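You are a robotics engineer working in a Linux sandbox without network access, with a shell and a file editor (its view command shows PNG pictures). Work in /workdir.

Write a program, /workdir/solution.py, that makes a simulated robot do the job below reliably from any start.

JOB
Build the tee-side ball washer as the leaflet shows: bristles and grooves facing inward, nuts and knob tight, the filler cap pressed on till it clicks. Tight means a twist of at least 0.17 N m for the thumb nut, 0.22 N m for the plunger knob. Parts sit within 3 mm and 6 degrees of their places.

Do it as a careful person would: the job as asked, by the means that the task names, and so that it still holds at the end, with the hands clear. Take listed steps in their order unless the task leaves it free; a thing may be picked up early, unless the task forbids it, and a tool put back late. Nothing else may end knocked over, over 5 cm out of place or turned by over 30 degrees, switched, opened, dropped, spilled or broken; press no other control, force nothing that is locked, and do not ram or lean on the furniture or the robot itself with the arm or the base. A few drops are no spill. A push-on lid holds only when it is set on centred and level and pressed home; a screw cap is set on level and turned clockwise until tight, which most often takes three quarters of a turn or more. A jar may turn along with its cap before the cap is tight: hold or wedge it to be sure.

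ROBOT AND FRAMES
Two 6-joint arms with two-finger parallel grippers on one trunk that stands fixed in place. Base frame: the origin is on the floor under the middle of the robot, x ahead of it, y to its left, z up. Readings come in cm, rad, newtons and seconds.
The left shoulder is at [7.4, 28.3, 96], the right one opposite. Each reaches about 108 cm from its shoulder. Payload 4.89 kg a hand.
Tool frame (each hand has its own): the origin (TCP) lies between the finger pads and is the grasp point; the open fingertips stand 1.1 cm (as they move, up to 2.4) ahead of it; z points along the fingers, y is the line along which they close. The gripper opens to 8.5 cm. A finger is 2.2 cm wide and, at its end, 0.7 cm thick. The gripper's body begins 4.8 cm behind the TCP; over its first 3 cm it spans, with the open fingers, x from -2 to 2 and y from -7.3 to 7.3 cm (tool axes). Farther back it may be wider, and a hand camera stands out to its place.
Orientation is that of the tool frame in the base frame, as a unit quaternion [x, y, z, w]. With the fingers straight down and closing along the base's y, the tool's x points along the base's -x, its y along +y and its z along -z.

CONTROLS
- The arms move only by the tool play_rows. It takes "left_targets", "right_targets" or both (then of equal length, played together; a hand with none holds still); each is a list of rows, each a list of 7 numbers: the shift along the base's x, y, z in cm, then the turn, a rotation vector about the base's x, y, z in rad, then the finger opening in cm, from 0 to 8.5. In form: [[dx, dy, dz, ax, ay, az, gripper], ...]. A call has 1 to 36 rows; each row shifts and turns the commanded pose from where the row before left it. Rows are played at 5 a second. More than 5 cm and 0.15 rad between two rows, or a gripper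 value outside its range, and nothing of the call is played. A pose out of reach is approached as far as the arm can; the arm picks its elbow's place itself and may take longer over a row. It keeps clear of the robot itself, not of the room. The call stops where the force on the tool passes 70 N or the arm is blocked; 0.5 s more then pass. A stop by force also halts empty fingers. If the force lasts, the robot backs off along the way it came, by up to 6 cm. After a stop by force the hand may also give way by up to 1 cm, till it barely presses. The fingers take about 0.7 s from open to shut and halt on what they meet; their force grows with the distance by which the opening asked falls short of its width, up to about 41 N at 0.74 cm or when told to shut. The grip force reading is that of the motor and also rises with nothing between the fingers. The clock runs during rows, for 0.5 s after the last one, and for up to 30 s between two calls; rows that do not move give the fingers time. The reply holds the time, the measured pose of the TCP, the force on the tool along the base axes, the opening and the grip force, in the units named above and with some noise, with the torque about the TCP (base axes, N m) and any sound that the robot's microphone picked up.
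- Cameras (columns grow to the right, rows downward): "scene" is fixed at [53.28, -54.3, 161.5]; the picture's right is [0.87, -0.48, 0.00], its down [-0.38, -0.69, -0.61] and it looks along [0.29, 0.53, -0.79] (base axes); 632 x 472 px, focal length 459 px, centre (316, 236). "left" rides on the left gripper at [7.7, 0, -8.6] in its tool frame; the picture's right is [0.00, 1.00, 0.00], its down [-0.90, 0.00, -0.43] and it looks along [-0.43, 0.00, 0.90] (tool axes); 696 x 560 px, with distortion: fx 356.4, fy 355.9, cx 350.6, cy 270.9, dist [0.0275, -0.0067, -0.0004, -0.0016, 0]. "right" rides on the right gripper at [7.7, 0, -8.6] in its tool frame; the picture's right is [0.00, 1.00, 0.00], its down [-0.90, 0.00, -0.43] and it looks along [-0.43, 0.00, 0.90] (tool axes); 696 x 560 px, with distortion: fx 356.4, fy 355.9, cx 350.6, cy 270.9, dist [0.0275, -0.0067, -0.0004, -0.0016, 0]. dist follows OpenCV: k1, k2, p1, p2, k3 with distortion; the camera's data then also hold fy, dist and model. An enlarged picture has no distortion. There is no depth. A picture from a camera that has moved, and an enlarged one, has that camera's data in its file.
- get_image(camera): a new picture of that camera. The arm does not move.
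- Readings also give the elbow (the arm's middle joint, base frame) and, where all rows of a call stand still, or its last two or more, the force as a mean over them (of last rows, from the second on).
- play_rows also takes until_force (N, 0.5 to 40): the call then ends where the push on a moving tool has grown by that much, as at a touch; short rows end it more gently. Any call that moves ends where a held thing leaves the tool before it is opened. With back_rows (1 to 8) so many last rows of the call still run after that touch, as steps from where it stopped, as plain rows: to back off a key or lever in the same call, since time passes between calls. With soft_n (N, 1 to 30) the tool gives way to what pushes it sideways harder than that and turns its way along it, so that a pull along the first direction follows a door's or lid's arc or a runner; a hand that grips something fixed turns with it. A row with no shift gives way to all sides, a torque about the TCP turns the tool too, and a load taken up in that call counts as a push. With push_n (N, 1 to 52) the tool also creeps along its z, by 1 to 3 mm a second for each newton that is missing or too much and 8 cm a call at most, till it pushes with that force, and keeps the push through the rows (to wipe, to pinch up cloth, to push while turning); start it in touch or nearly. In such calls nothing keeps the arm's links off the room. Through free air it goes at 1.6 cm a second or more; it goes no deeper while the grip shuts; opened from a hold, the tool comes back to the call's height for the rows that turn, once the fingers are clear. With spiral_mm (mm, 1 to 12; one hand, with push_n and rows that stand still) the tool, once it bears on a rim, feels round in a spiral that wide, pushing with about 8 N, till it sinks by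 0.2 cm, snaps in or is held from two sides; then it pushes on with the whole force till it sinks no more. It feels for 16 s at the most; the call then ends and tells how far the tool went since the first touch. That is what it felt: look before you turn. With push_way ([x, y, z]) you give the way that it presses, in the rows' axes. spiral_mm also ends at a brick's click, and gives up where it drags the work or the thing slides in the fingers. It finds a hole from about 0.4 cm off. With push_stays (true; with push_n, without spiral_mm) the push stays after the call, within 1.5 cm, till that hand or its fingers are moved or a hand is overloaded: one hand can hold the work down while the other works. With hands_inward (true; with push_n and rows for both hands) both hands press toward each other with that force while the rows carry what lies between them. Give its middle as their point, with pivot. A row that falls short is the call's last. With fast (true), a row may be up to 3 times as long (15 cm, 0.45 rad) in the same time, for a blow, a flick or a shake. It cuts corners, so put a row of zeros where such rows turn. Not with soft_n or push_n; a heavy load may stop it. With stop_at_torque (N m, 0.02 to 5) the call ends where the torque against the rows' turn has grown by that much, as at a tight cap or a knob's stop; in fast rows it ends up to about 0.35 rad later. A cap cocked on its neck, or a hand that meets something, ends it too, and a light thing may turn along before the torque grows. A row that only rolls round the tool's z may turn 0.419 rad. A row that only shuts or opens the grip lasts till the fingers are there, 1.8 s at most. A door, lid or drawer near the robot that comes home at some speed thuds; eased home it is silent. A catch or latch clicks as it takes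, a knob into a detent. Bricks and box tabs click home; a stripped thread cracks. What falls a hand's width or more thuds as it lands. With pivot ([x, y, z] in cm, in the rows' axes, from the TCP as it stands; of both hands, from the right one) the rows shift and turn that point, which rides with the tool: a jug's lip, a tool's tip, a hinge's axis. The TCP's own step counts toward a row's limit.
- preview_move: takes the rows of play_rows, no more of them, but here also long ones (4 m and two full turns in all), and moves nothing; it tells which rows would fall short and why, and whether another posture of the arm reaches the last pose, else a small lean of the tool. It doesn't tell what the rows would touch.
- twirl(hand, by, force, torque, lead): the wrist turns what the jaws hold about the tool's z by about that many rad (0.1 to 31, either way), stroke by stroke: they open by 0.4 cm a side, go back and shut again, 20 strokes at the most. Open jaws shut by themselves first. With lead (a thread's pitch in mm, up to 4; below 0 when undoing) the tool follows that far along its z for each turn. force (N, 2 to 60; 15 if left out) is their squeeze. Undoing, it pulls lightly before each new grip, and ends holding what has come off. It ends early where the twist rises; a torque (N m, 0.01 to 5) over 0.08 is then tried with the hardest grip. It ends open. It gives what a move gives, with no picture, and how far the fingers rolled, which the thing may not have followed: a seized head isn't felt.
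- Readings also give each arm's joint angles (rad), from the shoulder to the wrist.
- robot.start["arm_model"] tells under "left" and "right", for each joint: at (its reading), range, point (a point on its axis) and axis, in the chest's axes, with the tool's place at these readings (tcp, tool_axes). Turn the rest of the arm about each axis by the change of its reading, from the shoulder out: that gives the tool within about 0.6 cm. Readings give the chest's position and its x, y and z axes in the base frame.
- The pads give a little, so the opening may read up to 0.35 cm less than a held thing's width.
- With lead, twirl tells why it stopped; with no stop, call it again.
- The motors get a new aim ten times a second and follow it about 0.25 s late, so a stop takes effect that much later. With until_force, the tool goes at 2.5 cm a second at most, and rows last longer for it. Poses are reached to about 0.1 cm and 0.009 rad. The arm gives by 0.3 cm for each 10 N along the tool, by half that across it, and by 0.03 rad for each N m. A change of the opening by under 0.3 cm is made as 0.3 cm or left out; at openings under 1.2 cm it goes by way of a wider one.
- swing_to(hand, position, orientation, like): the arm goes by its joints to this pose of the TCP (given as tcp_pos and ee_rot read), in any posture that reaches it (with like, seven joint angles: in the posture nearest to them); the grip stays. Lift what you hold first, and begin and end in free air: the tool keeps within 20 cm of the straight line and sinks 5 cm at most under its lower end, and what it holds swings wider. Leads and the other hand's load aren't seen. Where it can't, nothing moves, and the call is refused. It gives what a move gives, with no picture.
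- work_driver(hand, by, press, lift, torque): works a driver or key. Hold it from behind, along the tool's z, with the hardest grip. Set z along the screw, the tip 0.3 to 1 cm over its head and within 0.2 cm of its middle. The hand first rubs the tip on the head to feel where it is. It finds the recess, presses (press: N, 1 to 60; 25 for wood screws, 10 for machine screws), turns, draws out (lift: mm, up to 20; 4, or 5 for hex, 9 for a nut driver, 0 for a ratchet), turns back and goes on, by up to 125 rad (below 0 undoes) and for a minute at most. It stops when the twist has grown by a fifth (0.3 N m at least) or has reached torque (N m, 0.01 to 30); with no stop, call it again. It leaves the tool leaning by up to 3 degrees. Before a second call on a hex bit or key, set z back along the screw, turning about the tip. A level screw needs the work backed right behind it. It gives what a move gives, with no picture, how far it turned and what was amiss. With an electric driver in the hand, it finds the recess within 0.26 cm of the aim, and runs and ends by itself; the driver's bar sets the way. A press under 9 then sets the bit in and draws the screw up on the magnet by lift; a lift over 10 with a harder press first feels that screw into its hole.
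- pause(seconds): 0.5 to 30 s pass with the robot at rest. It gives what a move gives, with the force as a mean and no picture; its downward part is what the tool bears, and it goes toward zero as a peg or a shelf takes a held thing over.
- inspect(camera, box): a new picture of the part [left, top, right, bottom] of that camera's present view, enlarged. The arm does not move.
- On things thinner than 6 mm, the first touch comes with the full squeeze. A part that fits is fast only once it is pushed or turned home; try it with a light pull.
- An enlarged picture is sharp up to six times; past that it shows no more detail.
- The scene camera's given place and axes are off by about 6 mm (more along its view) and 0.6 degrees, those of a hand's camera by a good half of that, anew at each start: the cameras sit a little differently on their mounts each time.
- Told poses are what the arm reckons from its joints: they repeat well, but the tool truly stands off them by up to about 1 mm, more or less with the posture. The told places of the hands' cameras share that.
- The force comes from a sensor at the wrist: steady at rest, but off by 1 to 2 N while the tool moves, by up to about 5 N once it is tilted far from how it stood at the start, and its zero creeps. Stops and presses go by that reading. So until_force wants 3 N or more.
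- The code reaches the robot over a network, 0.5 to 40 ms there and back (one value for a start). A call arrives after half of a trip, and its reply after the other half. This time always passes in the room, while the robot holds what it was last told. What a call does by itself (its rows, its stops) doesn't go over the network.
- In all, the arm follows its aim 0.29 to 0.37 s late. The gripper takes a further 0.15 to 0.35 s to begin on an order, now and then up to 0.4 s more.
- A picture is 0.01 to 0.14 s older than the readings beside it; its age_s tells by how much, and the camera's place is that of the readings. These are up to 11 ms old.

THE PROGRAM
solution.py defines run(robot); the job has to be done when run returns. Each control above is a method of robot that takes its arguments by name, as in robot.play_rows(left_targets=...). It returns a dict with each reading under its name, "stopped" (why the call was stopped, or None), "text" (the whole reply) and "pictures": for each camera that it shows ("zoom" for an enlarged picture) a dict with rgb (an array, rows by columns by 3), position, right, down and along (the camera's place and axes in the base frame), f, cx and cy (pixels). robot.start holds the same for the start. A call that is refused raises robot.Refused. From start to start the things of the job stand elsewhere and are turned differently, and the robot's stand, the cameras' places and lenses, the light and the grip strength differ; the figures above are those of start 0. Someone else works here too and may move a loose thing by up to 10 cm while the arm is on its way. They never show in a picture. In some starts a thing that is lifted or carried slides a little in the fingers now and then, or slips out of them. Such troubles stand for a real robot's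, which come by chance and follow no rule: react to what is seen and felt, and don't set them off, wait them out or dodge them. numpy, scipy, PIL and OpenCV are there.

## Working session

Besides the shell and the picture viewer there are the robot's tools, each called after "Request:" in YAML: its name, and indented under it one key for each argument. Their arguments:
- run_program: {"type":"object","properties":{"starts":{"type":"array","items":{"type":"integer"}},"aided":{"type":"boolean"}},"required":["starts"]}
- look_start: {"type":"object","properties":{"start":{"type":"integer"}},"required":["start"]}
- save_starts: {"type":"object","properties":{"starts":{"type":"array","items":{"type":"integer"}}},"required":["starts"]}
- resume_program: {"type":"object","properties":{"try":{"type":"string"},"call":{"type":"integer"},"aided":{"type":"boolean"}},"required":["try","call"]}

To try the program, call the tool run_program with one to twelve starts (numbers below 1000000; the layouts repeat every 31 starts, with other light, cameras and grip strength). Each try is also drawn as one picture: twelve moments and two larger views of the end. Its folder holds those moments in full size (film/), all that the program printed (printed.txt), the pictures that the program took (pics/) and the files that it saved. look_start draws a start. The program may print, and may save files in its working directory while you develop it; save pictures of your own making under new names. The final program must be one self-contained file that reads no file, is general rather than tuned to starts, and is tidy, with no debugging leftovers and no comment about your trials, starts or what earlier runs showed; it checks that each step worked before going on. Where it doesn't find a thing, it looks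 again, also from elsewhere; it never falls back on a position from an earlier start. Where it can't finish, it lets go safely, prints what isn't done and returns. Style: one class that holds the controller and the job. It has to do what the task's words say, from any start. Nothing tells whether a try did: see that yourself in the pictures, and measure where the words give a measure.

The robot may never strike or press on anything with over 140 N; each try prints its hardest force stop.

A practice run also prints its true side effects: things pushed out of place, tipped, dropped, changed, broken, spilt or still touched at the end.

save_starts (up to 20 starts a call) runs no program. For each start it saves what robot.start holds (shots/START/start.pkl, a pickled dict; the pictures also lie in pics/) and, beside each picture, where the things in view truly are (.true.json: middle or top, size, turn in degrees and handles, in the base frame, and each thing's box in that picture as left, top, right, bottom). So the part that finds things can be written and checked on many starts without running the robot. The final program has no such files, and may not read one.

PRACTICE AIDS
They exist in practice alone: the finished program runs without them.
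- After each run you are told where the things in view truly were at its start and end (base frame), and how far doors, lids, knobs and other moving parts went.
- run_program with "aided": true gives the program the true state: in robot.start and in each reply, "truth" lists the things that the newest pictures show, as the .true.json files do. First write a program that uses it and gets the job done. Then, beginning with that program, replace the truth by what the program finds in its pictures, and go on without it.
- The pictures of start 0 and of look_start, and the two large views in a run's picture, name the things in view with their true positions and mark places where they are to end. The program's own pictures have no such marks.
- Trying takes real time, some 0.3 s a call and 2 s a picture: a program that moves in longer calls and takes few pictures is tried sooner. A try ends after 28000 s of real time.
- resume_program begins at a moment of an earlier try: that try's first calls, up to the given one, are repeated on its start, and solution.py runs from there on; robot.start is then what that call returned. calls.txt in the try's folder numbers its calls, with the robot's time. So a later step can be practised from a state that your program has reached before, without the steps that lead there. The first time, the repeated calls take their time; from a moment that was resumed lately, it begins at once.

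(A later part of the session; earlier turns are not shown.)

```bash
cd /workdir && cat src/a_geometry.py; cat dev/tail.py dev/full.py dev/x9.py
```

```text
"""Builds the tee-side ball washer.

Every part has a small solid model. The hand cameras find a part by its colour, a fit of the
model's edges gives its pose, and a planner picks a grasp that suits both the place where the
part lies and the place where it belongs. Lengths are in cm, poses are 4 x 4 matrices.
"""
from contextlib import suppress
from types import SimpleNamespace as Record

import cv2
import numpy as np
from scipy.ndimage import gaussian_filter1d, label
from scipy.spatial import ConvexHull
from scipy.spatial.transform import Rotation

X, Y, Z = np.eye(3)
BENCH = 74.0                                    # height of the bench top
NEAREST_WALL = 68.0                             # the wall to the robot's left is at least so far off


# ---------------------------------------------------------------- poses

def pose(at=(0, 0, 0), turn=(0, 0, 0)):
    """A pose from a place and a rotation vector or matrix."""
    T = np.eye(4)
    T[:3, :3] = turn if np.ndim(turn) == 2 else cv2.Rodrigues(np.array(turn, float))[0]
    T[:3, 3] = at
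    return T


def level(x, y, z, degrees=0.0):
    return pose((x, y, z), Z * np.radians(degrees))


def unit(v):
    return v / (np.linalg.norm(v, axis=-1, keepdims=True) + 1e-12)


def frame(at, z, y):
    """The pose with this z axis and its y axis as near as can be to y."""
    z = unit(np.array(z, float))
    x = unit(np.cross(y, z))
    return pose(at, np.array([x, np.cross(z, x), z]).T)


def inverse(T):
    return pose(-T[:3, 3] @ T[:3, :3], T[:3, :3].T)


def apply(T, points):
    return np.asarray(points, float) @ T[:3, :3].T + T[:3, 3]


def shifted(T, by):
    return pose(T[:3, 3] + by, T[:3, :3])


def turned(T, turn, about):
    R = pose(turn=turn)[:3, :3]
    return pose(about + R @ (T[:3, 3] - about), R @ T[:3, :3])


def turn_between(A, B):
    return Rotation.from_matrix(B[:3, :3] @ A[:3, :3].T).as_rotvec()


def angle(a, b):
    return float(np.degrees(np.arccos(np.clip(unit(a) @ unit(b), -1, 1))))


def swing(a, b):
    """The shortest turn that takes direction a to direction b."""
    return unit(np.cross(a, b)) * np.radians(angle(a, b))


def yaw_of(T):
    return float(np.degrees(np.arctan2(T[1, 0], T[0, 0])))


# ---------------------------------------------------------------- solid models

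def oblong(hx, hy, r=0.0, at=(0, 0)):
    """A rectangle with round corners, counter-clockwise."""
    points = []
    for k, (sx, sy) in enumerate(((1, 1), (-1, 1), (-1, -1), (1, -1))):
        for a in (k + np.linspace(0, 1, 6 if r else 1)) * np.pi / 2:
            points.append((sx * (hx - r) + r * np.cos(a), sy * (hy - r) + r * np.sin(a)))
    return np.array(points) + at


def circle(r, at=(0, 0), sides=24):
    a = np.arange(sides) * 2 * np.pi / sides
    return np.c_[np.cos(a), np.sin(a)] * r * (1 + 3.3 / sides ** 2) + at


def ring(outline, z):
    return np.c_[outline, np.full(len(outline), z)]


def edge_samples(a, b, normal_1, normal_2, step):
    """Points along the edges a-b, each with its direction and the normals of both faces."""
    rows = [np.zeros((0, 4, 3))]
    for p, q, m, n in zip(a, b, np.broadcast_to(normal_1, a.shape), np.broadcast_to(normal_2, a.shape)):
        count = int(np.clip(round(np.linalg.norm(q - p) / step), 1, 14))
        rows.append([[p + (q - p) * (i + 0.5) / count, unit(q - p), m, n] for i in range(count)])
    return np.concatenate(rows)


def convex(corners):
    hull = ConvexHull(corners)
    middle = corners.mean(0)
    return Record(corners=corners[hull.vertices], planes=np.unique(hull.equations.round(6), axis=0),
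                  middle=middle, radius=np.linalg.norm(corners - middle, axis=1).max())


def skin(solid, step=0.4):
    """Points on the surface of a convex solid."""
    low, high = solid.corners.min(0), solid.corners.max(0)
    axes = [np.linspace(a, b, int((b - a) / step) + 2) for a, b in zip(low, high)]
    grid = np.stack(np.meshgrid(*axes), -1).reshape(-1, 3)
    depth = grid @ solid.planes[:, :3].T + solid.planes[:, 3]
    outside, nearest = depth.max(1), solid.planes[depth.argmax(1), :3]
    near = (outside > -0.5 * step) & (outside < 0.6 * step)
    return (grid - outside[:, None] * nearest)[near]


def loft(rings, step, ends=(True, True), colour=None, solid=True):
    """A body through rings that rise one above the other."""
    rings = np.array(rings, float)
    onward = np.roll(rings, -1, 1)
    walls = unit(np.cross(onward[:-1] - rings[:-1], rings[1:] - rings[:-1]))
    faces = [-Z, *walls, Z]
    edges = [edge_samples(rings[i], onward[i], faces[i], faces[i + 1], step)
             for i in range(0 if ends[0] else 1, len(rings) - (0 if ends[1] else 1))]
    edges += [edge_samples(rings[i], rings[i + 1], np.roll(wall, 1, 0), wall, step)
              for i, wall in enumerate(walls)]
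    solids = [convex(rings.reshape(-1, 3))] if solid else []
    for each in solids:
        each.colour = colour
    return Record(edges=np.concatenate(edges), solids=solids)


def prism(outline, z0, z1, step, **options):
    return loft([ring(outline, z0), ring(outline, z1)], step, **options)


def lathe(profile, step, at=(0, 0), sides=24, **options):
    return loft([ring(circle(r, at, sides), z) for r, z in profile], step, **options)


def filler(outline, z0, z1, colour=None):
    """A solid without edges of its own."""
    return Record(edges=np.zeros((0, 4, 3)), solids=prism(outline, z0, z1, 9, colour=colour).solids)


def mouth(outline, z, facing, step):
    """The rim of a hole in a face that looks up (facing 1) or down (-1)."""
    a = ring(outline, z)
    b = np.roll(a, -1, 0)
    return Record(edges=edge_samples(a, b, facing * Z, unit(np.cross(Z, b - a)), step), solids=[])


def moved(piece, T):
    edges = piece.edges @ T[:3, :3].T
    edges[:, 0] += T[:3, 3]
    solids = [convex(apply(T, solid.corners)) for solid in piece.solids]
    for new, old in zip(solids, piece.solids):
        new.colour = old.colour
    return Record(edges=edges, solids=solids)


def model(*pieces):
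    solids = [solid for piece in pieces for solid in piece.solids]
    corners = np.concatenate([solid.corners for solid in solids])
    low, high = corners.min(0), corners.max(0)
    cloud = np.concatenate([skin(solid) for solid in solids])
    return Record(edges=np.concatenate([piece.edges for piece in pieces]), solids=solids, corners=corners,
                  middle=(low + high) / 2, half=(high - low) / 2, cloud=cloud,
                  radius=np.linalg.norm(corners - (low + high) / 2, axis=1).max())


def mirrored(quarter):
    """A whole outline from its part in the first quadrant."""
    quarter = np.array(quarter, float)
    half = np.r_[quarter, quarter[::-1] * (-1, 1)]
    return np.r_[half, -half]


FLOOR, FLANGE, STUD_TOP = 1.4, 11.8, 15.1       # heights in the tub
STUDS = ((4.42, 4.37), (-4.42, 4.37), (-5.72, -4.26), (5.72, -4.26))
NECK = (0.0, -3.57)
PLATE = oblong(6.8, 5.45, 1.0)
CAVITY = mirrored([(4.28, 1.18), (2.54, 1.18), (2.54, 0.78), (2.27, 0.78), (2.27, 2.72), (2.53, 2.72),
                   (2.53, 3.54), (0.19, 3.54), (0.19, 2.72), (0.44, 2.72), (0.44, 2.42)])
RAIL = np.array([(0.8, 1.1), (-0.8, 1.1), (-0.8, 0.575), (-0.3, 0.575), (-0.3, -0.575), (-0.8, -0.575),
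                 (-0.8, -1.1), (0.8, -1.1)])
KNOB_HEAD = [(1.1, 1.5), (1.7, 1.9), (1.95, 2.6), (1.8, 3.4), (1.2, 4.0), (0.1, 4.1)]

MODELS = {
    'tub': model(
        prism(oblong(7.5, 6.0, 1.0), 0, 1.0, 0.8, colour='green'),
        filler(oblong(4.9, 4.05, 0.8), 1.0, 11.0, 'green'),
        prism(PLATE, 11.0, FLANGE, 0.4, colour='green'),
        mouth(CAVITY, FLANGE, 1, 0.4),
        *[lathe([(0.3, FLANGE), (0.3, 15.0), (0.22, STUD_TOP)], 0.25, at, 12, ends=(False, True))
          for at in STUDS]),
    'block': model(prism(oblong(11.0, 7.5, 0.5), 0, 4.0, 0.6, colour='wood')),
    'strip': model(
        loft([ring(oblong(1.1 - c, 0.35 - c), z) for c, z in ((0.2, 0), (0, 0.2), (0, 11.6))], 0.1, colour='blue'),
        filler(oblong(0.75, 0.75, at=(0, -1.1)), 1.8, 9.8)),
    'rail': model(
        prism(RAIL, 0, 11.6, 0.15, solid=False),
        filler(oblong(0.55, 1.1, at=(0.25, 0)), 0, 11.6, 'white'),
        *[filler(oblong(0.25, 0.2625, at=(-0.55, y)), 0, 11.6, 'white') for y in (-0.8375, 0.8375)]),
    'paddle': model(
        loft([ring(oblong(3.0 - c, 0.5 - c), z) for c, z in ((0.3, 0), (0, 0.3), (0, 13.7), (0.2, 14.1))], 0.15,
             colour='gold'),
        *[moved(mouth(circle(2.2, (0, 4.8)), 0.5 * side, side, 0.5), pose(turn=X * np.pi / 2))
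          for side in (1, -1)],
        lathe([(0.4, 14.1), (0.4, 16.2), (0.3, 16.3)], 0.25, sides=12, ends=(False, True))),
    'gasket': model(
        prism(PLATE, 0, 0.4, 0.4, solid=False),
        *[mouth(oblong(4.46, 3.67), z, facing, 0.4) for z, facing in ((0, -1), (0.4, 1))],
        *[mouth(circle(0.38, at, 16), z, facing, 0.4) for at in STUDS for z, facing in ((0, -1), (0.4, 1))],
        *[filler(oblong(1.17, 5.45, 1.0, (x, 0)), 0, 0.4, 'red') for x in (-5.63, 5.63)],
        *[filler(oblong(5.8, 0.895, at=(0, y)), 0, 0.4, 'red') for y in (-4.565, 4.565)]),
    'cover': model(
        prism(PLATE, 0, 1.6, 0.4, colour='green'),
        prism(oblong(3.79, 1.3, 0.4), 1.6, 3.2, 0.4, ends=(False, True), colour='green'),
        mouth(oblong(3.15, 0.62), 3.2, 1, 0.4),
        lathe([(0.8, 1.6), (0.8, 2.29)], 0.4, NECK, ends=(False, True), colour='green'),
        mouth(circle(0.59, NECK), 2.29, 1, 0.4),
        *[mouth(circle(0.37, at), 1.6, 1, 0.4) for at in STUDS]),
    'nut': model(
        lathe([(0.7, 0), (0.7, 0.25)], 0.2, sides=32, ends=(True, False), colour='gold'),
        lathe([(1.14, 0.25), (1.14, 1.1)], 0.15, sides=40, colour='gold'),
        mouth(circle(0.34), 1.1, 1, 0.2), mouth(circle(0.34), 0, -1, 0.2)),
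    'cap': model(
        lathe([(1.175, 0), (1.175, 1.13), (1.13, 1.25), (1.0, 1.3)], 0.2, sides=40, colour='black'),
        mouth(circle(0.82), 0, -1, 0.2)),
    'bumper': model(
        loft([ring(oblong(3.8 - c, 1.4 - c, 0.6 - c), z) for c, z in ((0.08, 0), (0, 0.08), (0, 0.82), (0.08, 0.9))],
             0.25, colour='black')),
    'knob': model(
        lathe([(1.1, 0), (1.1, 1.5)], 0.2, sides=32, ends=(True, False), colour='red'),
        lathe(KNOB_HEAD, 0.25, sides=40, ends=(False, False), colour='red'),
        mouth(circle(0.44), 0, -1, 0.2)),
}
RACKED = ([('strip', level(x, 4.25, 0.6)) for x in (7.5, 2.5, -2.5, -7.5)]
          + [('rail', level(x, -4.0, 0.6)) for x in (-4.05, -8.55)] + [('paddle', level(5.0, -4.0, 0.6))])
MODELS['rack'] = model(MODELS['block'], *[moved(MODELS[kind], T) for kind, T in RACKED])


# ---------------------------------------------------------------- the parts and their places

def tipped(*degrees, axes=(X,)):
    return [pose(turn=axis * np.radians(d)) for d in degrees for axis in axes]


def lying(*rolls):
    return [pose(turn=X * np.pi / 2) @ level(0, 0, 0, roll) for roll in rolls]


def grip(at, across, width, depth, cost=0.0):
    """The pads close along across on the point at, their tips up to depth beyond it."""
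    return Record(at=np.array(at, float), across=across, width=width, depth=depth, cost=cost)


def part(name, colour, seen_at, rests=tipped(0), leans=(), twins=(), alike=(), round=False, grips=(),
         entry=0.0, bite=0.7, drop=0.0, lean=0.0, base=None, pitch=0.0, torque=0.0, presses=((0, 0),)):
    """What the job knows of a kind of thing.

    seen_at: the height of its top as it lies; rests: the attitudes in which it can lie; leans: further tips
    when it leans on something; twins: half turns that keep its outline but not its details; alike: half
    turns that change nothing; entry: the height in the tub at which it meets its slot or stud; bite: how far
    below that it is surely on; drop: how far above its seat it may be let go; lean: by how many degrees the
    tool may lean as it puts the part in; base: the part that carries its seat; pitch and torque: of its
    thread; presses: where a fingertip may press it home.
    """
    return Record(name=name, colour=colour, seen_at=seen_at, rests=rests, leans=leans, round=round, grips=grips,
                  twins=[0 * Z, *(np.pi * axis for axis in twins)], alike=[np.pi * axis for axis in alike],
                  entry=entry, bite=bite, drop=drop, lean=lean, base=base, pitch=pitch, torque=torque,
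                  presses=presses)


ASLANT = tipped(-30, -15, 15, 30)
PARTS = {
    'tub': part('tub', 'green', FLANGE, twins=[Z]),
    'rack': part('brush block', 'blue', 11.5),
    'block': part('brush block', 'wood', 4.0, twins=[Z]),
    'strip': part('brush strip', 'blue', 0.8, lying(180, 0, 76, -76) + tipped(0), ASLANT, [Y], entry=FLANGE, drop=6.0,
                  lean=55, grips=[grip((0, 0, 10.7), Y, 0.7, 0.8), grip((0, 0, 10.2), X, 2.2, 0.8, 1.0),
                                  grip((0, 0, 6.5), X, 2.2, 0.8, 3.0), grip((0, 0, 2.0), X, 2.2, 0.8, 6.0),
                                  grip((0, -0.75, 6.5), Y, 2.2, 0.8, 6.0)]),
    'rail': part('guide rail', 'white', 1.4, lying(0, 90) + tipped(0), ASLANT, [Z], [X], entry=FLANGE, drop=6.0,
                 lean=55, grips=[grip((0, 0, z), across, width, 0.8, cost)
                                 for z, cost in ((9.2, 0), (2.4, 0), (10.8, 2.5), (0.8, 2.5), (5.8, 4))
                                 for across, width in ((X, 1.6), (Y, 2.2))]),
    'paddle': part('paddle', 'gold', 0.8, lying(0, 90) + tipped(0), ASLANT, [Y], [Z], entry=FLOOR + 11.6, drop=4.0,
                   lean=55, grips=[grip((0, 0, z), across, width, 1.0, cost + (width > 1))
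                                   for z, cost in ((11.5, 0), (12.9, 1.5), (8.2, 4), (1.3, 6))
                                   for across, width in ((Y, 1.0), (X, 6.0))]),
    'gasket': part('gasket', 'red', 0.8, leans=tipped(-8, 8, axes=(X, Y)), twins=[Z], alike=[Y], entry=STUD_TOP,
                   drop=2.0, lean=45, presses=((0, 4.5), (0, -4.5), (5.6, 0), (-5.6, 0)),
                   grips=[grip((aside, side * 4.565, 0.2), Y, 1.79, 0.2, abs(aside) / 2)
                          for side in (1, -1) for aside in (0, -2.2, 2.2)]
                   + [grip((side * 5.64, aside, 0.2), X, 2.36, 0.2, 0.5 + abs(aside) / 2)
                      for side in (1, -1) for aside in (0, -1.8, 1.8)]),
    'cover': part('cover', 'green', 1.6, leans=tipped(-10, 10, axes=(X, Y)), twins=[Z], entry=STUD_TOP + 0.2,
                  lean=25, presses=((0, 3.7), (-2.9, -3.7), (2.9, -3.7), (5.6, 0), (-5.6, 0)),
                  grips=[grip((0, 0, 2.5), Y, 2.6, 0.65), grip((0, 0, 2.5), X, 7.58, 0.65, 1.5)]),
    'nut': part('thumb nut', 'gold', 1.2, tipped(0, 90), tipped(15, 30, 60), [X], round=True, entry=STUD_TOP,
                bite=0.42, lean=8, pitch=0.1, torque=0.26, grips=[grip((0, 0, 0.64), Y, 2.28, 0.38)]),
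    'cap': part('filler cap', 'black', 1.3, tipped(0, 90), tipped(15, 30, 60), [X], round=True, entry=14.5,
                bite=0.3, lean=8, base='cover', grips=[grip((0, 0, 0.75), Y, 2.4, 0.45)]),
    'bumper': part('bumper', 'black', 1.1, tipped(0, 90), tipped(-36, -18, 18, 36) + tipped(-14, 14, axes=(Y,)),
                   alike=[X, Y, Z], entry=FLOOR + 16.3, lean=12, base='paddle', presses=((2.0, 0), (-2.0, 0)),
                   grips=[grip((x, 0, 0.45), Y, 2.8, 0.33, abs(x)) for x in (0, -1.2, 1.2, -2.4, 2.4)]
                   + [grip((0, 0, 0.45), X, 7.6, 0.33, 2.0)]),
    'knob': part('knob', 'red', 2.8, tipped(0, 74, 180), tipped(-25, 25), round=True, entry=FLOOR + 16.3,
                 bite=0.35, lean=8, base='paddle', pitch=0.125, torque=0.3, grips=[grip((0, 0, 2.7), Y, 3.88, 1.1)]),
}
STEPS = ([('strip', level(x, y, FLOOR, 0 if y > 0 else 180)) for y in (3.13, -3.13) for x in (1.36, -1.36)]
         + [('rail', level(3.42, 0, FLOOR)), ('rail', level(-3.42, 0, FLOOR, 180)), ('paddle', level(0, 0, FLOOR)),
            ('gasket', level(0, 0, FLANGE)), ('cover', level(0, 0, FLANGE + 0.4))]
         + [('nut', level(*STUDS[k], FLANGE + 2.0)) for k in (0, 2, 1, 3)]
         + [('cap', level(*NECK, FLANGE + 2.0)), ('bumper', level(0, 0, FLOOR + 14.1)),
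            ('knob', level(0, 0, FLOOR + 15.0))])


# ================= dev tail
import pickle, time, traceback, json
np.set_printoptions(precision=3, suppress=True, linewidth=200)
T0 = time.time()
LOG = open('log.txt', 'w')
def log(*a):
    print(f'[{W.robot.n} {W.reading["clock"]:.0f}s/{time.time()-T0:.0f}]', *a, file=LOG, flush=True)
def ps(T): return f"{T[:3,3].round(2)} yaw {yaw_of(T):.1f} tilt {angle(T[:3,2],Z):.1f}"
def fs(r): return 'None' if r is None else f"{ps(r.pose)} found {r.found:.2f} n {r.count} ev {r.evidence:.2f} ov {getattr(r,'overlap',0):.2f}"
def extra(r):
    t = ' | '.join(l for l in r['text'].split('\n') if l and not l.startswith(('left', 'right', 'clock', 'chest', 'truth', 'picture')))
    if 'changed by as much as was asked' in t: t = t[:17] + ' TOUCH ' + ' '.join(t.split('|')[1:])
    return t[:500]
def state(hand):
    r = W.reading; h = hand.name
    return f"{r[h+'_tcp_pos']} F {r[h+'_force']} T {r[h+'_ft_torque']} op {r[h+'_opening']} gf {r[h+'_grip_force']} {extra(r)}"
class Proxy:
    def __init__(s, robot, n): s.r = robot; s.n = n; s.start = robot.start; s.Refused = robot.Refused; s.truth = {}
    def __getattr__(s, name):
        f = getattr(s.r, name)
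        def g(**kw):
            out = f(**kw); s.n += 1
            opts = {k: v for k, v in kw.items() if not k.endswith('targets')}
            if name in ('inspect', 'get_image'):
                if out.get('truth'): s.truth = out['truth']
            elif out.get('stopped') or (opts and 'until_force' not in opts) or extra(out):
                W.reading = out
                h = kw.get('hand') or ('left' if 'left_targets' in kw else 'right')
                log('   >', name.replace('play_rows', 'rows'), h[0], *(f'{k}={v}' for k, v in opts.items() if k != 'hand'), state(W.left if h == 'left' else W.right))
            return out
        return g
def save_state(tag):
    d = {k: v for k, v in W.__dict__.items() if k not in ('robot', 'reading', 'mishaps')}
    pickle.dump((d, W.reading | {'pictures': None}), open(f'state_{W.robot.n}.pkl', 'wb')); log('SAVED', tag)
def wrap(name, before=None, after=None):
    f = getattr(Washer, name)
    def g(self, *a, **k):
        if before: before(self, *a, **k)
        t = time.process_time()
        try: r = f(self, *a, **k)
        except Exception as e:
            log('   EXC in', name, repr(e)); raise
        if after: after(self, r, time.process_time() - t, *a, **k)
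        return r
    setattr(Washer, name, g)
_fit = fit
VIEWS = []
def fit(views, kind, T, *a, **k):
    r = _fit(views, kind, T, *a, **k)
    if kind == 'rack' and len(views) == 2 or 'mount' in k: log('   fit', kind, fs(r))
    if len(views) == 1 and not (len(a) > 3 and a[1][0] > 0.5):
        log('   fit', kind, views[0].n, f'{r.pose[:3,3].round(2)} y{yaw_of(r.pose):.1f} f{r.found:.2f} n{r.count} d', (r.pose[:3, 3] - T[:3, 3]).round(2), np.degrees(turn_between(T, r.pose)).round(1))
        pickle.dump(([(v.n, v.mount, v.hidden) for v in views], kind, T, a, k, r), open(f'fit_{views[-1].n}_{kind}.pkl', 'wb'))
    return r
_recognise = recognise
def recognise(views, kind, *a, **k):
    t = time.process_time(); r = _recognise(views, kind, *a, **k)
    if len(a[3])>1:
        log('   recognise', kind, [v.n for v in views], fs(r), f'{time.process_time()-t:.1f}s')
        pickle.dump(([(v.n, v.mount, v.hidden) for v in views], kind, None, a, k, r), open(f'rec_{views[-1].n}_{kind}.pkl', 'wb'))
    return r
def _tag(self, r, t, *a, **k): r.n = self.robot.n
wrap('look', after=_tag)
wrap('calibrate', after=lambda s, r, t, hand, *a: log('calibrate', hand.name, ps(s.tub.pose), hand.mount.error[:3, 3], turn_between(np.eye(4), hand.mount.error) * 1000))
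def _stock(s, r, t, views):
    pickle.dump(([(v.n, v.mount, v.hidden) for v in views], s.things, s.bench), open(f'stock_{s.robot.n}.pkl', 'wb'))
    log(f'stock {t:.1f}s', [v.n for v in views], '; '.join(f"{x.kind} {apply(x.pose, MODELS[x.kind].middle).round(1)} {yaw_of(x.pose):.0f}/{angle(x.pose[:3,2],Z):.0f}" for x in s.things if x.state in ('loose', 'standing')))
wrap('take_stock', after=_stock)
def begin(robot, resume=None):
    global W
    if resume:
        W = Washer.__new__(Washer); d, reading = pickle.load(open(resume, 'rb')); W.__dict__.update(d)
        W.robot = Proxy(robot, int(resume.split('_')[-1][:-4])); W.reading = reading; relink(W); W.mishaps = (RuntimeError, ValueError, cv2.error, robot.Refused)
    else:
        W = Washer(Proxy(robot, 0))
    return W
def _pick(r):
    return 'None' if r is None else f"{r.hand.name} tool {ps(r.tool)} w {r.hold.width} op {r.opening} cost {r.cost:.1f}"
_picks = picks
def picks(hands, thing, *a):
    t = time.process_time(); r = _picks(hands, thing, *a); log('  picks', thing.kind, _pick(r), f'{time.process_time()-t:.1f}s'); return r
wrap('take', after=lambda s, r, t, thing, pick: log('  took', thing.kind, state(pick.hand)))
wrap('measure_load', after=lambda s, r, t, hand: log('  in_hand', hand.held.in_hand[:3, 3], np.degrees(hand.held.in_hand[:3, 2]).round(1), 'op', s.read(hand, 'opening')))
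wrap('best_stand', after=lambda s, r, t: log('stand', s.tub.pose[:2, 3], '->', r.place, [x.kind for x in r.in_way], f'cost {r.cost:.1f} {t:.1f}s'))

KIND={'washer tub':'tub','lid gasket':'gasket','washer cover':'cover','splash bumper':'bumper','thumb nut':'nut','plunger knob':'knob','ball paddle':'paddle','guide rail':'rail','brush strip':'strip','filler cap':'cap'}
def true_off(kind, T):
    c = apply(T, MODELS[kind].middle)
    ts = [t for t in W.robot.truth if KIND.get(t['name']) == kind] if isinstance(W.robot.truth, list) else []
    if not ts: return ''
    t = min(ts, key=lambda t: np.linalg.norm(t['centre'] - c))
    return f"TRUE-EST {(t['centre'] - c).round(2)} yaw {t['yaw']} tilt {t['tilt']} (est {yaw_of(T):.1f} {angle(T[:3,2],Z):.1f})"
wrap('measure_load', after=lambda s, r, t, hand: log('   load', true_off(hand.held.kind, s.tool(hand) @ hand.held.in_hand)))
wrap('gauge', after=lambda s, r, t, hand, thing: log(f'  gauge {thing.kind} {r:.2f}', true_off(thing.kind, thing.pose)))
wrap('fit_part', before=lambda s, kind, seat: log('STEP', kind), after=lambda s, r, t, kind, seat: save_state('done ' + kind))
wrap('fetch', after=lambda s, r, t, *a: save_state('fetched'))
wrap('put_on', after=lambda s, r, t, *a: save_state('put on'))
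wrap('get_bearings', after=lambda s, r, t: save_state('bearings'))
wrap('bring_tub_near', after=lambda s, r, t: save_state('near'))
wrap('recover', before=lambda s, keep: (log('TROUBLE', LAST[0][-300:]), save_state('trouble')))
LAST = ['']
for _n in ('fit_part', 'get_bearings', 'bring_tub_near', 'recover'):
    def _mk(f):
        def g(*a, **k):
            try: return f(*a, **k)
            except Exception as e: LAST[0] = repr(e) + ' @ ' + ' < '.join(x.name for x in traceback.extract_tb(e.__traceback__)[::-1] if x.name != 'g'); raise
        return g
    setattr(Washer, _n, _mk(getattr(Washer, _n)))
def relink(w):
    for t in w.things:
        if getattr(t, 'seat', None) is not None or t.state == 'fitted':
            ref = t.seat if getattr(t, 'seat', None) is not None else inverse(w.tub.pose) @ t.pose
            t.seat = min((s for k, s in STEPS if k == t.kind), key=lambda s: np.linalg.norm(s[:3, 3] - ref[:3, 3]))
        else: t.seat = None
        if t.kind == 'block': w.block = t
    w.__dict__.setdefault('clicks', 0); w.__dict__.setdefault('failed', []); [h.__dict__.setdefault('wall', cell_place(np.argwhere(w.bench.top)).max(0)[1] + 5.5) for h in w.hands]; w.__dict__.setdefault('covered', bool(w.fitted('cover')))
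def steps(w, which):
    try:
        for k in which: w.persist(w.fit_part, *STEPS[k])
    except Exception: log(traceback.format_exc())

wrap('hunt', after=lambda s, r, t, kind, place: log('  hunt', kind, place[:2].round(0), 'None' if r is None else f'{r.state} {ps(r.pose)} ' + true_off(kind, r.pose), f'{t:.0f}s'))
wrap('locate', after=lambda s, r, t, thing: r and log('  located', thing.kind, true_off(thing.kind, thing.pose)))
_glimpses = glimpses
def glimpses(views, kind, *a):
    r = _glimpses(views, kind, *a); log('   glimpses', [v.n for v in views], np.round(r[:3], 1).tolist())
    pickle.dump(([(v.n, v.mount, v.hidden) for v in views], kind, None, a, {}, r), open(f'gli_{views[-1].n}_{kind}.pkl', 'wb'))
    return r
_parking = parking
def parking(*a):
    r = _parking(*a)
    if len(a) == 7: log('  parking', 'None' if r is None else f'{ps(r.rest)} lift {r.lift:.2f} cost {r.cost:.1f}')
    return r
_dragging = dragging
def dragging(*a):
    t = time.process_time(); r = _dragging(*a); log('  dragging', r and (r.hand.name, ps(r.tool), r.way), f'{time.process_time()-t:.1f}s'); return r
def run(robot):
    w=begin(robot)
    try: w.build()
    except Exception: log(traceback.format_exc()); print('CRASH')
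_send = Washer.send
def send(self, rows, **o):
    if o.get('until_force') in (15, 13):
        r = rows['left']
        for i in range(0, len(r), 5):
            s = _send(self, {'left': r[i:i + 5]}, **o); log('   drag', state(self.left))
            if s: return s
        return None
    return _send(self, rows, **o)
Washer.send = send
def run(robot):
    w = begin(robot)
    try:
        w.persist(w.get_bearings); w.persist(w.bring_tub_near); print('ok')
    except Exception: log(traceback.format_exc()); print('FAILED')
```

```bash
cd /workdir && ls runs | tail -12; ls runs/029_start*/ | head -40; grep -n -A32 "def carry_tub\|def draw_tub" runs/029_start*/solution.py 2>/dev/null | head -50; grep -n -B1 -A10 "def footprint" src/*.py
```

```text
028_start28
028_start29
028_start30
028_start7
029_start22
029_start23
029_start26
029_start7
030_start22
030_start25
030_start26
030_start7
runs/029_start22/:
calls.txt
film
film.png
fit_34_tub.pkl
fit_62_nut.pkl
fit_68_nut.pkl
fit_70_nut.pkl
fit_75_tub.pkl
log.txt
pics
printed.txt
rec_59_nut.pkl
solution.py
state_32.pkl
state_91.pkl
stock_32.pkl

runs/029_start23/:
calls.txt
film
film.png
fit_40_cover.pkl
fit_44_cover.pkl
fit_46_cover.pkl
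fit_51_tub.pkl
log.txt
pics
printed.txt
rec_37_cover.pkl
solution.py
state_32.pkl
state_73.pkl
stock_32.pkl

runs/029_start26/:
calls.txt
film
film.png
fit_40_nut.pkl
runs/029_start22/solution.py:1695:    def draw_tub(self, place):
runs/029_start22/solution.py-1696-        """Pinches a wall of the tub, takes most of its weight and draws it over the bench."""
runs/029_start22/solution.py-1697-        hand, T, way = self.left, self.tub.pose, np.r_[place - self.tub.pose[:2, 3], 0]
runs/029_start22/solution.py-1698-        cloud, boxes, options = self.cloud([self.tub]), gripper_boxes(4.6), []
runs/029_start22/solution.py-1699-        for side in (1, -1):
runs/029_start22/solution.py-1700-            for lean in (0, -10, 10, -20, 20, -28, 28):
runs/029_start22/solution.py-1701-                for facing in (1, -1):
runs/029_start22/solution.py-1702-                    z = pose(turn=Y * np.radians(lean))[:3, :3] @ -Z
runs/029_start22/solution.py-1703-                    G = T @ frame(np.array([0, side * 3.93, FLANGE - 0.8]) - 0.3 * z, z, facing * Y)
runs/029_start22/solution.py-1704-                    poses = [G, shifted(G, way), shifted(G, -5 * G[:3, 2])]
runs/029_start22/solution.py-1705-                    if all(reaches(hand, P, 0.3) and clearance(hand, P, boxes, cloud)[0] > 1 for P in poses):
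runs/029_start22/solution.py-1706-                        options.append((abs(lean) / 5 - side * T[:3, 1] @ unit(way) + abs(roll_of(hand, G)) / 4, G))
runs/029_start22/solution.py-1707-        if not options:
runs/029_start22/solution.py-1708-            raise RuntimeError('the tub is out of reach')
runs/029_start22/solution.py-1709-        G = min(options, key=lambda option: option[0])[1]
runs/029_start22/solution.py-1710-        self.travel(hand, shifted(G, -7 * G[:3, 2]), 4.6)
runs/029_start22/solution.py-1711-        self.examine(hand)
runs/029_start22/solution.py-1712-        G = self.tub.pose @ inverse(T) @ G
runs/029_start22/solution.py-1713-        self.move(hand, line(self.tool(hand), G, 0.5), until_force=8)
runs/029_start22/solution.py-1714-        self.move(hand, [], 0)
runs/029_start22/solution.py-1715-        corners = [shifted(self.tool(hand), shift) for shift in (0 * Z, 0.7 * Z, way + 0.7 * Z, way)]
runs/029_start22/solution.py-1716-        stopped = self.play(hand, [P for a, b in zip(corners, corners[1:]) for P in line(a, b, 0.5)], until_force=25)
runs/029_start22/solution.py-1717-        self.set_tub(shifted(self.tub.pose, (self.tool(hand)[:3, 3] - G[:3, 3]) * (1, 1, 0)))
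runs/029_start22/solution.py-1718-        self.play(hand, [], 4.6)
runs/029_start22/solution.py-1719-        self.move(hand, line(self.tool(hand), shifted(self.tool(hand), -6 * G[:3, 2]), 1.0))
runs/029_start22/solution.py-1720-        self.calibrate(hand)
runs/029_start22/solution.py-1721-        if stopped:
runs/029_start22/solution.py-1722-            raise RuntimeError('the tub did not slide freely')
runs/029_start22/solution.py-1723-
runs/029_start22/solution.py-1724-    def fitted(self, kind):
runs/029_start22/solution.py-1725-        return next((thing for thing in self.things if thing.kind == kind and thing.state == 'fitted'), None)
runs/029_start22/solution.py-1726-
runs/029_start22/solution.py-1727-    def examine(self, hand):
--
runs/029_start23/solution.py:1695:    def draw_tub(self, place):
runs/029_start23/solution.py-1696-        """Pinches a wall of the tub, takes most of its weight and draws it over the bench."""
runs/029_start23/solution.py-1697-        hand, T, way = self.left, self.tub.pose, np.r_[place - self.tub.pose[:2, 3], 0]
runs/029_start23/solution.py-1698-        cloud, boxes, options = self.cloud([self.tub]), gripper_boxes(4.6), []
runs/029_start23/solution.py-1699-        for side in (1, -1):
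runs/029_start23/solution.py-1700-            for lean in (0, -10, 10, -20, 20, -28, 28):
runs/029_start23/solution.py-1701-                for facing in (1, -1):
runs/029_start23/solution.py-1702-                    z = pose(turn=Y * np.radians(lean))[:3, :3] @ -Z
runs/029_start23/solution.py-1703-                    G = T @ frame(np.array([0, side * 3.93, FLANGE - 0.8]) - 0.3 * z, z, facing * Y)
runs/029_start23/solution.py-1704-                    poses = [G, shifted(G, way), shifted(G, -5 * G[:3, 2])]
runs/029_start23/solution.py-1705-                    if all(reaches(hand, P, 0.3) and clearance(hand, P, boxes, cloud)[0] > 1 for P in poses):
runs/029_start23/solution.py-1706-                        options.append((abs(lean) / 5 - side * T[:3, 1] @ unit(way) + abs(roll_of(hand, G)) / 4, G))
runs/029_start23/solution.py-1707-        if not options:
runs/029_start23/solution.py-1708-            raise RuntimeError('the tub is out of reach')
runs/029_start23/solution.py-1709-        G = min(options, key=lambda option: option[0])[1]
runs/029_start23/solution.py-1710-        self.travel(hand, shifted(G, -7 * G[:3, 2]), 4.6)
src/e_plan.py-202-
src/e_plan.py:203:def footprint(T, to, margin):
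src/e_plan.py-204-    """The part of the bench that the tub sweeps when it is carried to a place, with a margin at that end."""
src/e_plan.py-205-    start, end = (apply(T, ring(oblong(7.5 + m, 6.0 + m, 1.0 + m), 0))[:, :2] for m in (0.6, margin))
src/e_plan.py-206-    way = to - T[:2, 3]
src/e_plan.py-207-    cells = place_cell(np.r_[start + unit(way) * 1.2, end + way])[:, ::-1]
src/e_plan.py-208-    return cv2.fillConvexPoly(np.zeros(CELLS, np.uint8), cv2.convexHull(cells.astype(np.int32)), 1) > 0
```

```bash
cd /workdir && cat src/d_arm.py src/e_plan.py
```

```text
# ---------------------------------------------------------------- arm and gripper

CAMERA = frame((7.6, 0, -8.7), (-0.43, 0, 0.903), (-0.903, 0, -0.43))      # in the tool frame
TOOL_LENGTH, WRIST_LINK, SIDE_STEP = 24.2, 10.0, 13.4
STRETCH, ROLL = 80.6, 2.97                      # limits of shoulder-to-wrist distance and last joint
WIDE = 8.5


def posture(hand, at, z):
    """The wrist of an arm whose tool stands at a place and points along z."""
    wrist = at - TOOL_LENGTH * z
    d = wrist - hand.base
    heading = np.arctan2(d[1], d[0]) + hand.side * np.arcsin(min(1, SIDE_STEP / np.hypot(d[0], d[1])))
    ahead = np.array([np.cos(heading), np.sin(heading), 0])
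    link = unit(np.cross(z, np.cross(Z, ahead)))
    heel = wrist - WRIST_LINK * link
    out = (heel - hand.base) @ ahead
    return Record(wrist=wrist, heel=heel, link=link, ahead=ahead, stretch=np.hypot(out, heel[2] - hand.base[2]),
                  leftmost=max(hand.base[1] + out * ahead[1] + 7, wrist[1] + 8, at[1] + 11))


def roll_of(hand, T):
    link = posture(hand, T[:3, 3], T[:3, 2]).link
    return float(np.arctan2(np.cross(-link, T[:3, 0]) @ T[:3, 2], -link @ T[:3, 0]))


def rolled(hand, at, z, roll):
    """The tool pose at which the last joint stands at roll."""
    link = posture(hand, at, z).link
    return frame(at, z, np.sin(roll) * link - np.cos(roll) * np.cross(z, link))


def reaches(hand, T, spare=0.0):
    arm = posture(hand, T[:3, 3], T[:3, 2])
    return (24 < arm.stretch < STRETCH - spare and arm.leftmost < hand.wall - spare
            and abs(roll_of(hand, T)) < ROLL - 0.03 * spare and T[2, 2] < -0.3)


def fingertip(opening):
    """How far the fingertips stand ahead of the TCP."""
    return float(np.sqrt(5.75 ** 2 - (3.7 - (WIDE - opening) / 2) ** 2) - 3.3)


def gripper_boxes(*openings):
    """Boxes in the tool frame that hold the hand at and between these openings, and the room that each wants."""
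    tip, inner, outer = max(map(fingertip, openings)), min(openings) / 2, max(openings) / 2
    rows = [(-2.0, 2.0, -7.3, 7.3, -11.0, -7.0, 0.4), (-2.0, 2.0, -3.8, 3.8, -7.0, -5.2, 0.3),
            (-4.2, 4.2, -4.2, 4.2, -20.0, -10.8, 0.5), (2.0, 10.3, -1.8, 1.8, -12.0, -8.6, 0.5),
            (-5.7, -2.0, -2.5, 2.5, -12.4, -8.7, 0.5)]
    for x, thick, back, front, room in ((1.1, 0.7, tip - 0.6, tip, 0), (1.1, 1.3, tip - 4.3, tip - 0.6, 0),
                                        (1.9, 3.2, -7.0, tip - 4.0, 0.2)):
        rows += [(-x, x, inner, outer + thick, back, front, room), (-x, x, -outer - thick, -inner, back, front, room)]
    rows = np.array(rows)
    low, high = rows[:, 0:6:2], rows[:, 1:6:2]
    signs = np.array([(x, y, z) for x in (-1, 1) for y in (-1, 1) for z in (-1, 1)])
    middle, half = (low + high) / 2, (high - low) / 2
    return Record(middle=middle, half=half, room=rows[:, 6], corners=middle[:, None] + half[:, None] * signs)


def box_distance(points, middle, half):
    if not len(points):
        return 99.0
    out = abs(points - middle) - half
    return float((np.linalg.norm(out.clip(0), axis=1) + out.max(1).clip(None, 0)).min())


def clearance(hand, T, boxes, cloud, enough=3.0):
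    """The room between the hand and the cloud, and between the hand and the bench."""
    corners = apply(T, boxes.corners)
    arm = posture(hand, T[:3, 3], T[:3, 2])
    joints = np.array([arm.wrist, arm.heel])
    over_bench = min((corners[..., 2].min(1) - boxes.room).min(), joints[:, 2].min() - 8) - BENCH
    high = cloud[cloud[:, 2] > joints[:, 2].min() - 8 - enough]
    room = min([enough] + [box_distance(high, joint, 0) - 8 for joint in joints])
    low, top = corners.min((0, 1)) - enough, corners.max((0, 1)) + enough
    cloud = cloud[cloud[:, 2] > low[2]]
    local = apply(inverse(T), cloud[((cloud > low) & (cloud < top)).all(1)])
    for middle, half, wanted in zip(boxes.middle, boxes.half, boxes.room):
        near = local[abs(local[:, 2] - middle[2]) < half[2] + enough]
        room = min(room, box_distance(near, middle, half) - wanted)
    return room, over_bench


def load_clearance(kind, T, cloud, enough=3.0):
    """The room around a carried thing, the bench included."""
    shape = MODELS[kind]
    bottom = apply(T, shape.corners)[:, 2].min()
    near = apply(inverse(T), cloud[cloud[:, 2] > bottom - enough])
    return min(enough, bottom - BENCH, box_distance(near, shape.middle, shape.half))


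def glide(hand, A, B, step=4.6, turn=0.14):
    """Poses from A to B, slower at both ends, with the last joint going the direct way."""
    roll_a, roll_b = roll_of(hand, A), roll_of(hand, B)
    lean = swing(A[:3, 2], B[:3, 2])

    def between(s):
        z = pose(turn=lean * s)[:3, :3] @ A[:3, 2]
        return rolled(hand, A[:3, 3] + s * (B[:3, 3] - A[:3, 3]), z, roll_a + s * (roll_b - roll_a))

    probes = [between(s) for s in np.linspace(0, 1, 9)]
    fastest = 8 * max(np.linalg.norm(turn_between(a, b)) for a, b in zip(probes, probes[1:]))
    count = int(np.ceil(max(np.linalg.norm(B[:3, 3] - A[:3, 3]) / step, fastest / turn) - 0.02))
    if count <= 0:
        return []
    return [between(s) for s in (np.arange(count) + 0.5) / count] + [B]


def line(A, B, step=1.0, turn=0.1):
    """Evenly spaced poses along the straight way from A to B."""
    shift, rotation = B[:3, 3] - A[:3, 3], turn_between(A, B)
    count = max(1, int(np.ceil(max(np.linalg.norm(shift) / step, np.linalg.norm(rotation) / turn))))
    return [shifted(turned(A, rotation * s, A[:3, 3]), shift * s) for s in np.arange(1, count + 1) / count]


def drawn_in(hand, T):
    """The pose, moved toward the shoulder as far as needed to be within reach."""
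    at, z, roll = T[:3, 3].copy(), T[:3, 2], roll_of(hand, T)
    for _ in range(40):
        arm = posture(hand, at, z)
        if arm.stretch < STRETCH:
            break
        at -= 0.7 * arm.ahead
    return rolled(hand, at, z, roll)


# ---------------------------------------------------------------- grasps

def grasps(kind, T):
    """Tool poses that take a thing from above or aslant, each with its grip and a cost."""
    part, R = PARTS[kind], T[:3, :3]
    for hold in part.grips:
        at, tip = apply(T, hold.at), fingertip(hold.width)
        across = [R @ hold.across]
        if part.round:
            first = unit(np.cross(Z, R[:, 2])) if 3 < angle(R[:, 2], Z) < 177 else R[:, 1]
            across = [pose(turn=R[:, 2] * a)[:3, :3] @ first for a in np.radians(np.arange(0, 180, 15))]
        for y in across:
            if abs(y[2]) > 0.5:
                continue
            down = unit(y * y[2] - Z)
            square = [z for z in (R[:, 2], -R[:, 2]) if z[2] < -0.5 and abs(z @ y) < 0.1]
            slants = [pose(turn=y * a)[:3, :3] @ down for a in np.radians(np.arange(-64, 65, 8))]
            for z in square + [z for z in slants if all(angle(z, other) > 4 for other in square)]:
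                G = frame(at, z, y)
                slope, steep = G[2, 0], -z[2]
                height = at[2] - BENCH - 0.07 - abs(y[2]) * (hold.width / 2 + 1.4)
                asides = [0.0]
                if abs(slope) > 0.2:
                    asides.append(np.sign(slope) * max(0.0, 1.1 - min(height, 1.0) / (abs(slope) + steep)))
                for aside in set(asides):
                    deepest = min(hold.depth, (height - 1.1 * abs(slope) + aside * slope) / steep)
                    for depth in (deepest, deepest - 0.1, deepest - 0.25, deepest - 0.45):
                        if depth < min(0.3 * hold.depth, 0.18):
                            break
                        tool = shifted(G, z * (depth - tip) + G[:3, 0] * aside)
                        cost = hold.cost + angle(z, -Z) / 20 + 2 * (1 - depth / hold.depth) + 0.5 * abs(aside)
                        for half_turn in (0, 180):
                            yield Record(tool=tool @ level(0, 0, 0, half_turn), hold=hold, cost=cost, aside=aside)


def forms(kind, T, step=15):
    """The poses that count as the same as T."""
    part, middle = PARTS[kind], MODELS[kind].middle
    if part.round:
        return [T @ level(0, 0, 0, degrees) for degrees in range(0, 360, step)]
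    return [T] + [T @ turned(np.eye(4), turn, middle) for turn in part.alike]


def gripped(kind, T, hold):
    """A thing's pose in the tool frame once the pads have centred and squared it."""
    at, across = apply(T, hold.at), T[:3, :3] @ hold.across
    if PARTS[kind].round:
        across = unit(Y - T[:3, 2] * T[1, 2])
    return shifted(turned(T, swing(across, Y * np.sign(across[1])), at), -Y * at[1])


def set_down_attitudes(kind, T, across):
    """The attitudes in which a held thing can be set down, each with a cost: upright is best."""
    part, axis = PARTS[kind], T[:3, 2]
    ups = [(Z, 0.0)] + [(-Z, 0.0 if any(abs(turn[2]) < 0.1 for turn in part.alike) else 14.0)]
    if part.round:
        sideways, rise = T[:3, :3].T @ unit(np.cross(across, axis)), part.rests[1][2, 2]
        ups += [(side * sideways * np.sqrt(1 - rise ** 2) + Z * rise, 6.0 if axis[2] < -0.5 else 12.0)
                for side in (1, -1)]
    elif part.lean > 50:
        ups = [(up, cost + 3.0) for up, cost in ups if not cost] + [(Y, 12.0), (-Y, 12.0)]
    for up, cost in ups:
        yield turned(T, swing(T[:3, :3] @ up, Z), T[:3, 3]), cost


def handy(hand, kind, rest, cloud):
    """Whether a thing that is to lie on its side could be taken again, aslant from its top end."""
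    if abs(rest[2, 2]) > 0.5:
        return True
    top = unit(rest[:3, 2] * (1, 1, 0))
    G = frame(apply(rest, PARTS[kind].grips[0].at) + 2 * (top + Z), -Z - 1.15 * top, np.cross(Z, top))
    return any(reaches(hand, T, 4.0) and clearance(hand, T, gripper_boxes(4.5), cloud)[0] > 0.8
               for T in (G, G @ level(0, 0, 0, 180)))


def jaw_room(hand, T, width, cloud, margins=(2.0, 1.2, 0.7)):
    """The best opening for fingers that stand around a thing, and what the lack of room costs; None if too tight."""
    best = None
    for margin in margins:
        opening = min(WIDE, width + margin)
        room, over_bench = clearance(hand, T, gripper_boxes(opening), cloud, 1.0)
        cost = 6 * max(0.0, 0.5 - room) + 0.4 * (margins[0] - margin)
        if room > 0.1 and over_bench > 0.04 and (best is None or cost < best.cost):
            best = Record(opening=opening, cost=cost)
        if room > 0.5:
            break
    return best


def way_in(hand, G, width, rise, cloud, rest):
    """The opening with which a hand can come to a grasp and lift from it, and its cost; None if it can't."""
    behind = [shifted(G, -back * G[:3, 2]) for back in (5, 2.5, 9)]
    lifted = shifted(G, Z * rise)
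    if not all(reaches(hand, T, 0.4) for T in (G, lifted, behind[0])):
        return None
    jaws = jaw_room(hand, G, width, cloud)
    if jaws and all(clearance(hand, T, gripper_boxes(opening), rest, 1.0)[0] > 0.1
                    for T, opening in [(lifted, width)] + [(T, jaws.opening) for T in behind]):
        return jaws
    return None


def picks(hands, thing, cloud, rest, failed, further_cost):
    """The best way to take a thing, unlike those that failed; further_cost plans what follows, within a budget."""
    best, rise = None, 5.0 if thing.state == 'racked' else 2.5
    options = list(grasps(thing.kind, thing.pose))
    for grasp in options:
        grasp.cost += 2.0 * sum(np.linalg.norm((T - grasp.tool)[:3, 3]) < 1.0 and (T * grasp.tool)[:3, :3].sum() > 2.85
                                for T in failed)
    for grasp in sorted(options, key=lambda grasp: grasp.cost):
        if best and grasp.cost > best.cost - 0.3:
            break
        G = grasp.tool
        for hand in hands:
            jaws = way_in(hand, G, grasp.hold.width, rise, cloud, rest)
            if jaws:
                in_hand = gripped(thing.kind, inverse(G) @ thing.pose, grasp.hold)
                cost = grasp.cost + 0.15 * abs(roll_of(hand, G)) + jaws.cost
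                further = further_cost(hand, in_hand, grasp, best.cost - 0.1 - cost if best else 99)
                if further and (best is None or cost + further.cost < best.cost):
                    best = Record(hand=hand, tool=G, hold=grasp.hold, opening=jaws.opening, rise=rise,
                                  cost=cost + further.cost)
    return best


def dragging(hands, thing, cloud, area):
    """The best way to draw a thing into the open with the shut fingers pressed on it."""
    shape, boxes = MODELS[thing.kind], gripper_boxes(0)
    own, middle = apply(thing.pose, shape.cloud), apply(thing.pose, shape.middle)
    at = own[np.argmax(own[:, 2] - np.linalg.norm((own - middle)[:, :2], axis=1))]
    high = cloud[cloud[:, 2] > own[:, 2].min() + 0.3]

    def room(shift):
        return box_distance(apply(inverse(shifted(thing.pose, shift)), high), shape.middle, shape.half)

    tools = []
    for lean in np.radians((0, 15, 30, 45)):
        for heading in range(0, 360, 30):
            for roll in range(0, 360, 90) if lean else (0,):
                R = level(0, 0, 0, heading) @ pose(turn=Y * (np.pi - lean)) @ level(0, 0, 0, roll)
                edge = np.r_[-np.sign(R[2, :2].round(2)) * (1.1, 0.7), fingertip(0)]
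                tools.append(shifted(R, at - apply(R, edge)))
    ways = [level(0, 0, 0, heading)[:3, 0] * length for heading in range(0, 360, 20) for length in (4, 8)]
    least = min(room(0), 0.8) - 0.15
    for way in sorted(ways, key=lambda way: 0.03 * (middle + way)[0] - min(room(way), 7)):
        if area[tuple(place_cell(middle + way))] and all(room(way * s) > least for s in np.linspace(0.1, 1, 10)):
            for G in tools:
                poses = [shifted(G, way * s) for s in (0, 0.5, 1)] + [shifted(G, -4 * G[:3, 2])]
                for hand in hands:
                    if all(reaches(hand, T, 0.4) and min(clearance(hand, T, boxes, cloud)) > 0.25 for T in poses):
                        return Record(hand=hand, tool=G, way=way)
    return None


def placing(hand, kind, in_hand, hold, seat, cloud, budget=99):
    """The best way to put a held part on its seat: the part's pose, and the height at which to let go."""
    part, best = PARTS[kind], None
    above = BENCH + part.entry - seat[2, 3] + 2.5
    for form in forms(kind, seat):
        P = form @ inverse(in_hand)
        lean = angle(P[:3, 2], -Z)
        if lean > part.lean + 4:
            continue
        cost = lean / 12 + 0.3 * abs(roll_of(hand, P))
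        if cost > budget or not reaches(hand, shifted(P, Z * above), 0.2):
            continue
        for height in np.arange(0, part.drop + 0.01, 0.25):
            jaws = jaw_room(hand, shifted(P, Z * height), hold.width, cloud, (0.7,))
            if jaws and cost + jaws.cost + height < budget:
                budget = cost + jaws.cost + height
                best = Record(seat=form, height=height, cost=budget)
            if cost + height > budget - 0.25:
                break
    return best


def parking(hand, kind, in_hand, hold, T, spots, cloud, budget=99):
    """The best way to set a held thing, now at T, down on one of the spots."""
    best = None
    for attitude, attitude_cost in set_down_attitudes(kind, T, (T @ inverse(in_hand))[:3, 1]):
        P = resting(kind, attitude, hand.base) @ inverse(in_hand)
        lift = max(0.0, 0.08 - clearance(hand, P, gripper_boxes(hold.width), cloud[:0])[1])
        if P[2, 2] > -0.35 or lift > 1.0:
            continue
        rests = [resting(kind, level(0, 0, 0, degrees) @ attitude, np.zeros(2)) for degrees in range(0, 360, 30)]
        for spot, spot_cost in spots:
            far = np.linalg.norm(spot - hand.base[:2])
            least = attitude_cost + spot_cost + 10 * lift + 0.15 * max(0.0, far - 72) * (attitude_cost > 0)
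            if least > budget - 0.2 or far > 89 + 20 * np.hypot(*P[:2, 2]):
                continue
            for rest in (shifted(rest, (*spot, 0)) for rest in rests):
                tool = shifted(rest, Z * lift) @ inverse(in_hand)
                cost = least + 0.2 * abs(roll_of(hand, tool))
                if cost < budget - 0.05 and reaches(hand, shifted(tool, Z * 5), 1.0) and handy(hand, kind, rest, cloud):
                    rooms = (jaw_room(hand, shifted(tool, Z * h), hold.width, cloud, (1.2,)) for h in (0, 5, 10))
                    if all(jaws and jaws.cost < 0.5 for jaws in rooms):
                        best, budget = Record(rest=rest, lift=lift, cost=cost), cost
    return best


def footprint(T, to, margin):
    """The part of the bench that the tub sweeps when it is carried to a place, with a margin at that end."""
    start, end = (apply(T, ring(oblong(7.5 + m, 6.0 + m, 1.0 + m), 0))[:, :2] for m in (0.6, margin))
    way = to - T[:2, 3]
    cells = place_cell(np.r_[start + unit(way) * 1.2, end + way])[:, ::-1]
    return cv2.fillConvexPoly(np.zeros(CELLS, np.uint8), cv2.convexHull(cells.astype(np.int32)), 1) > 0
```

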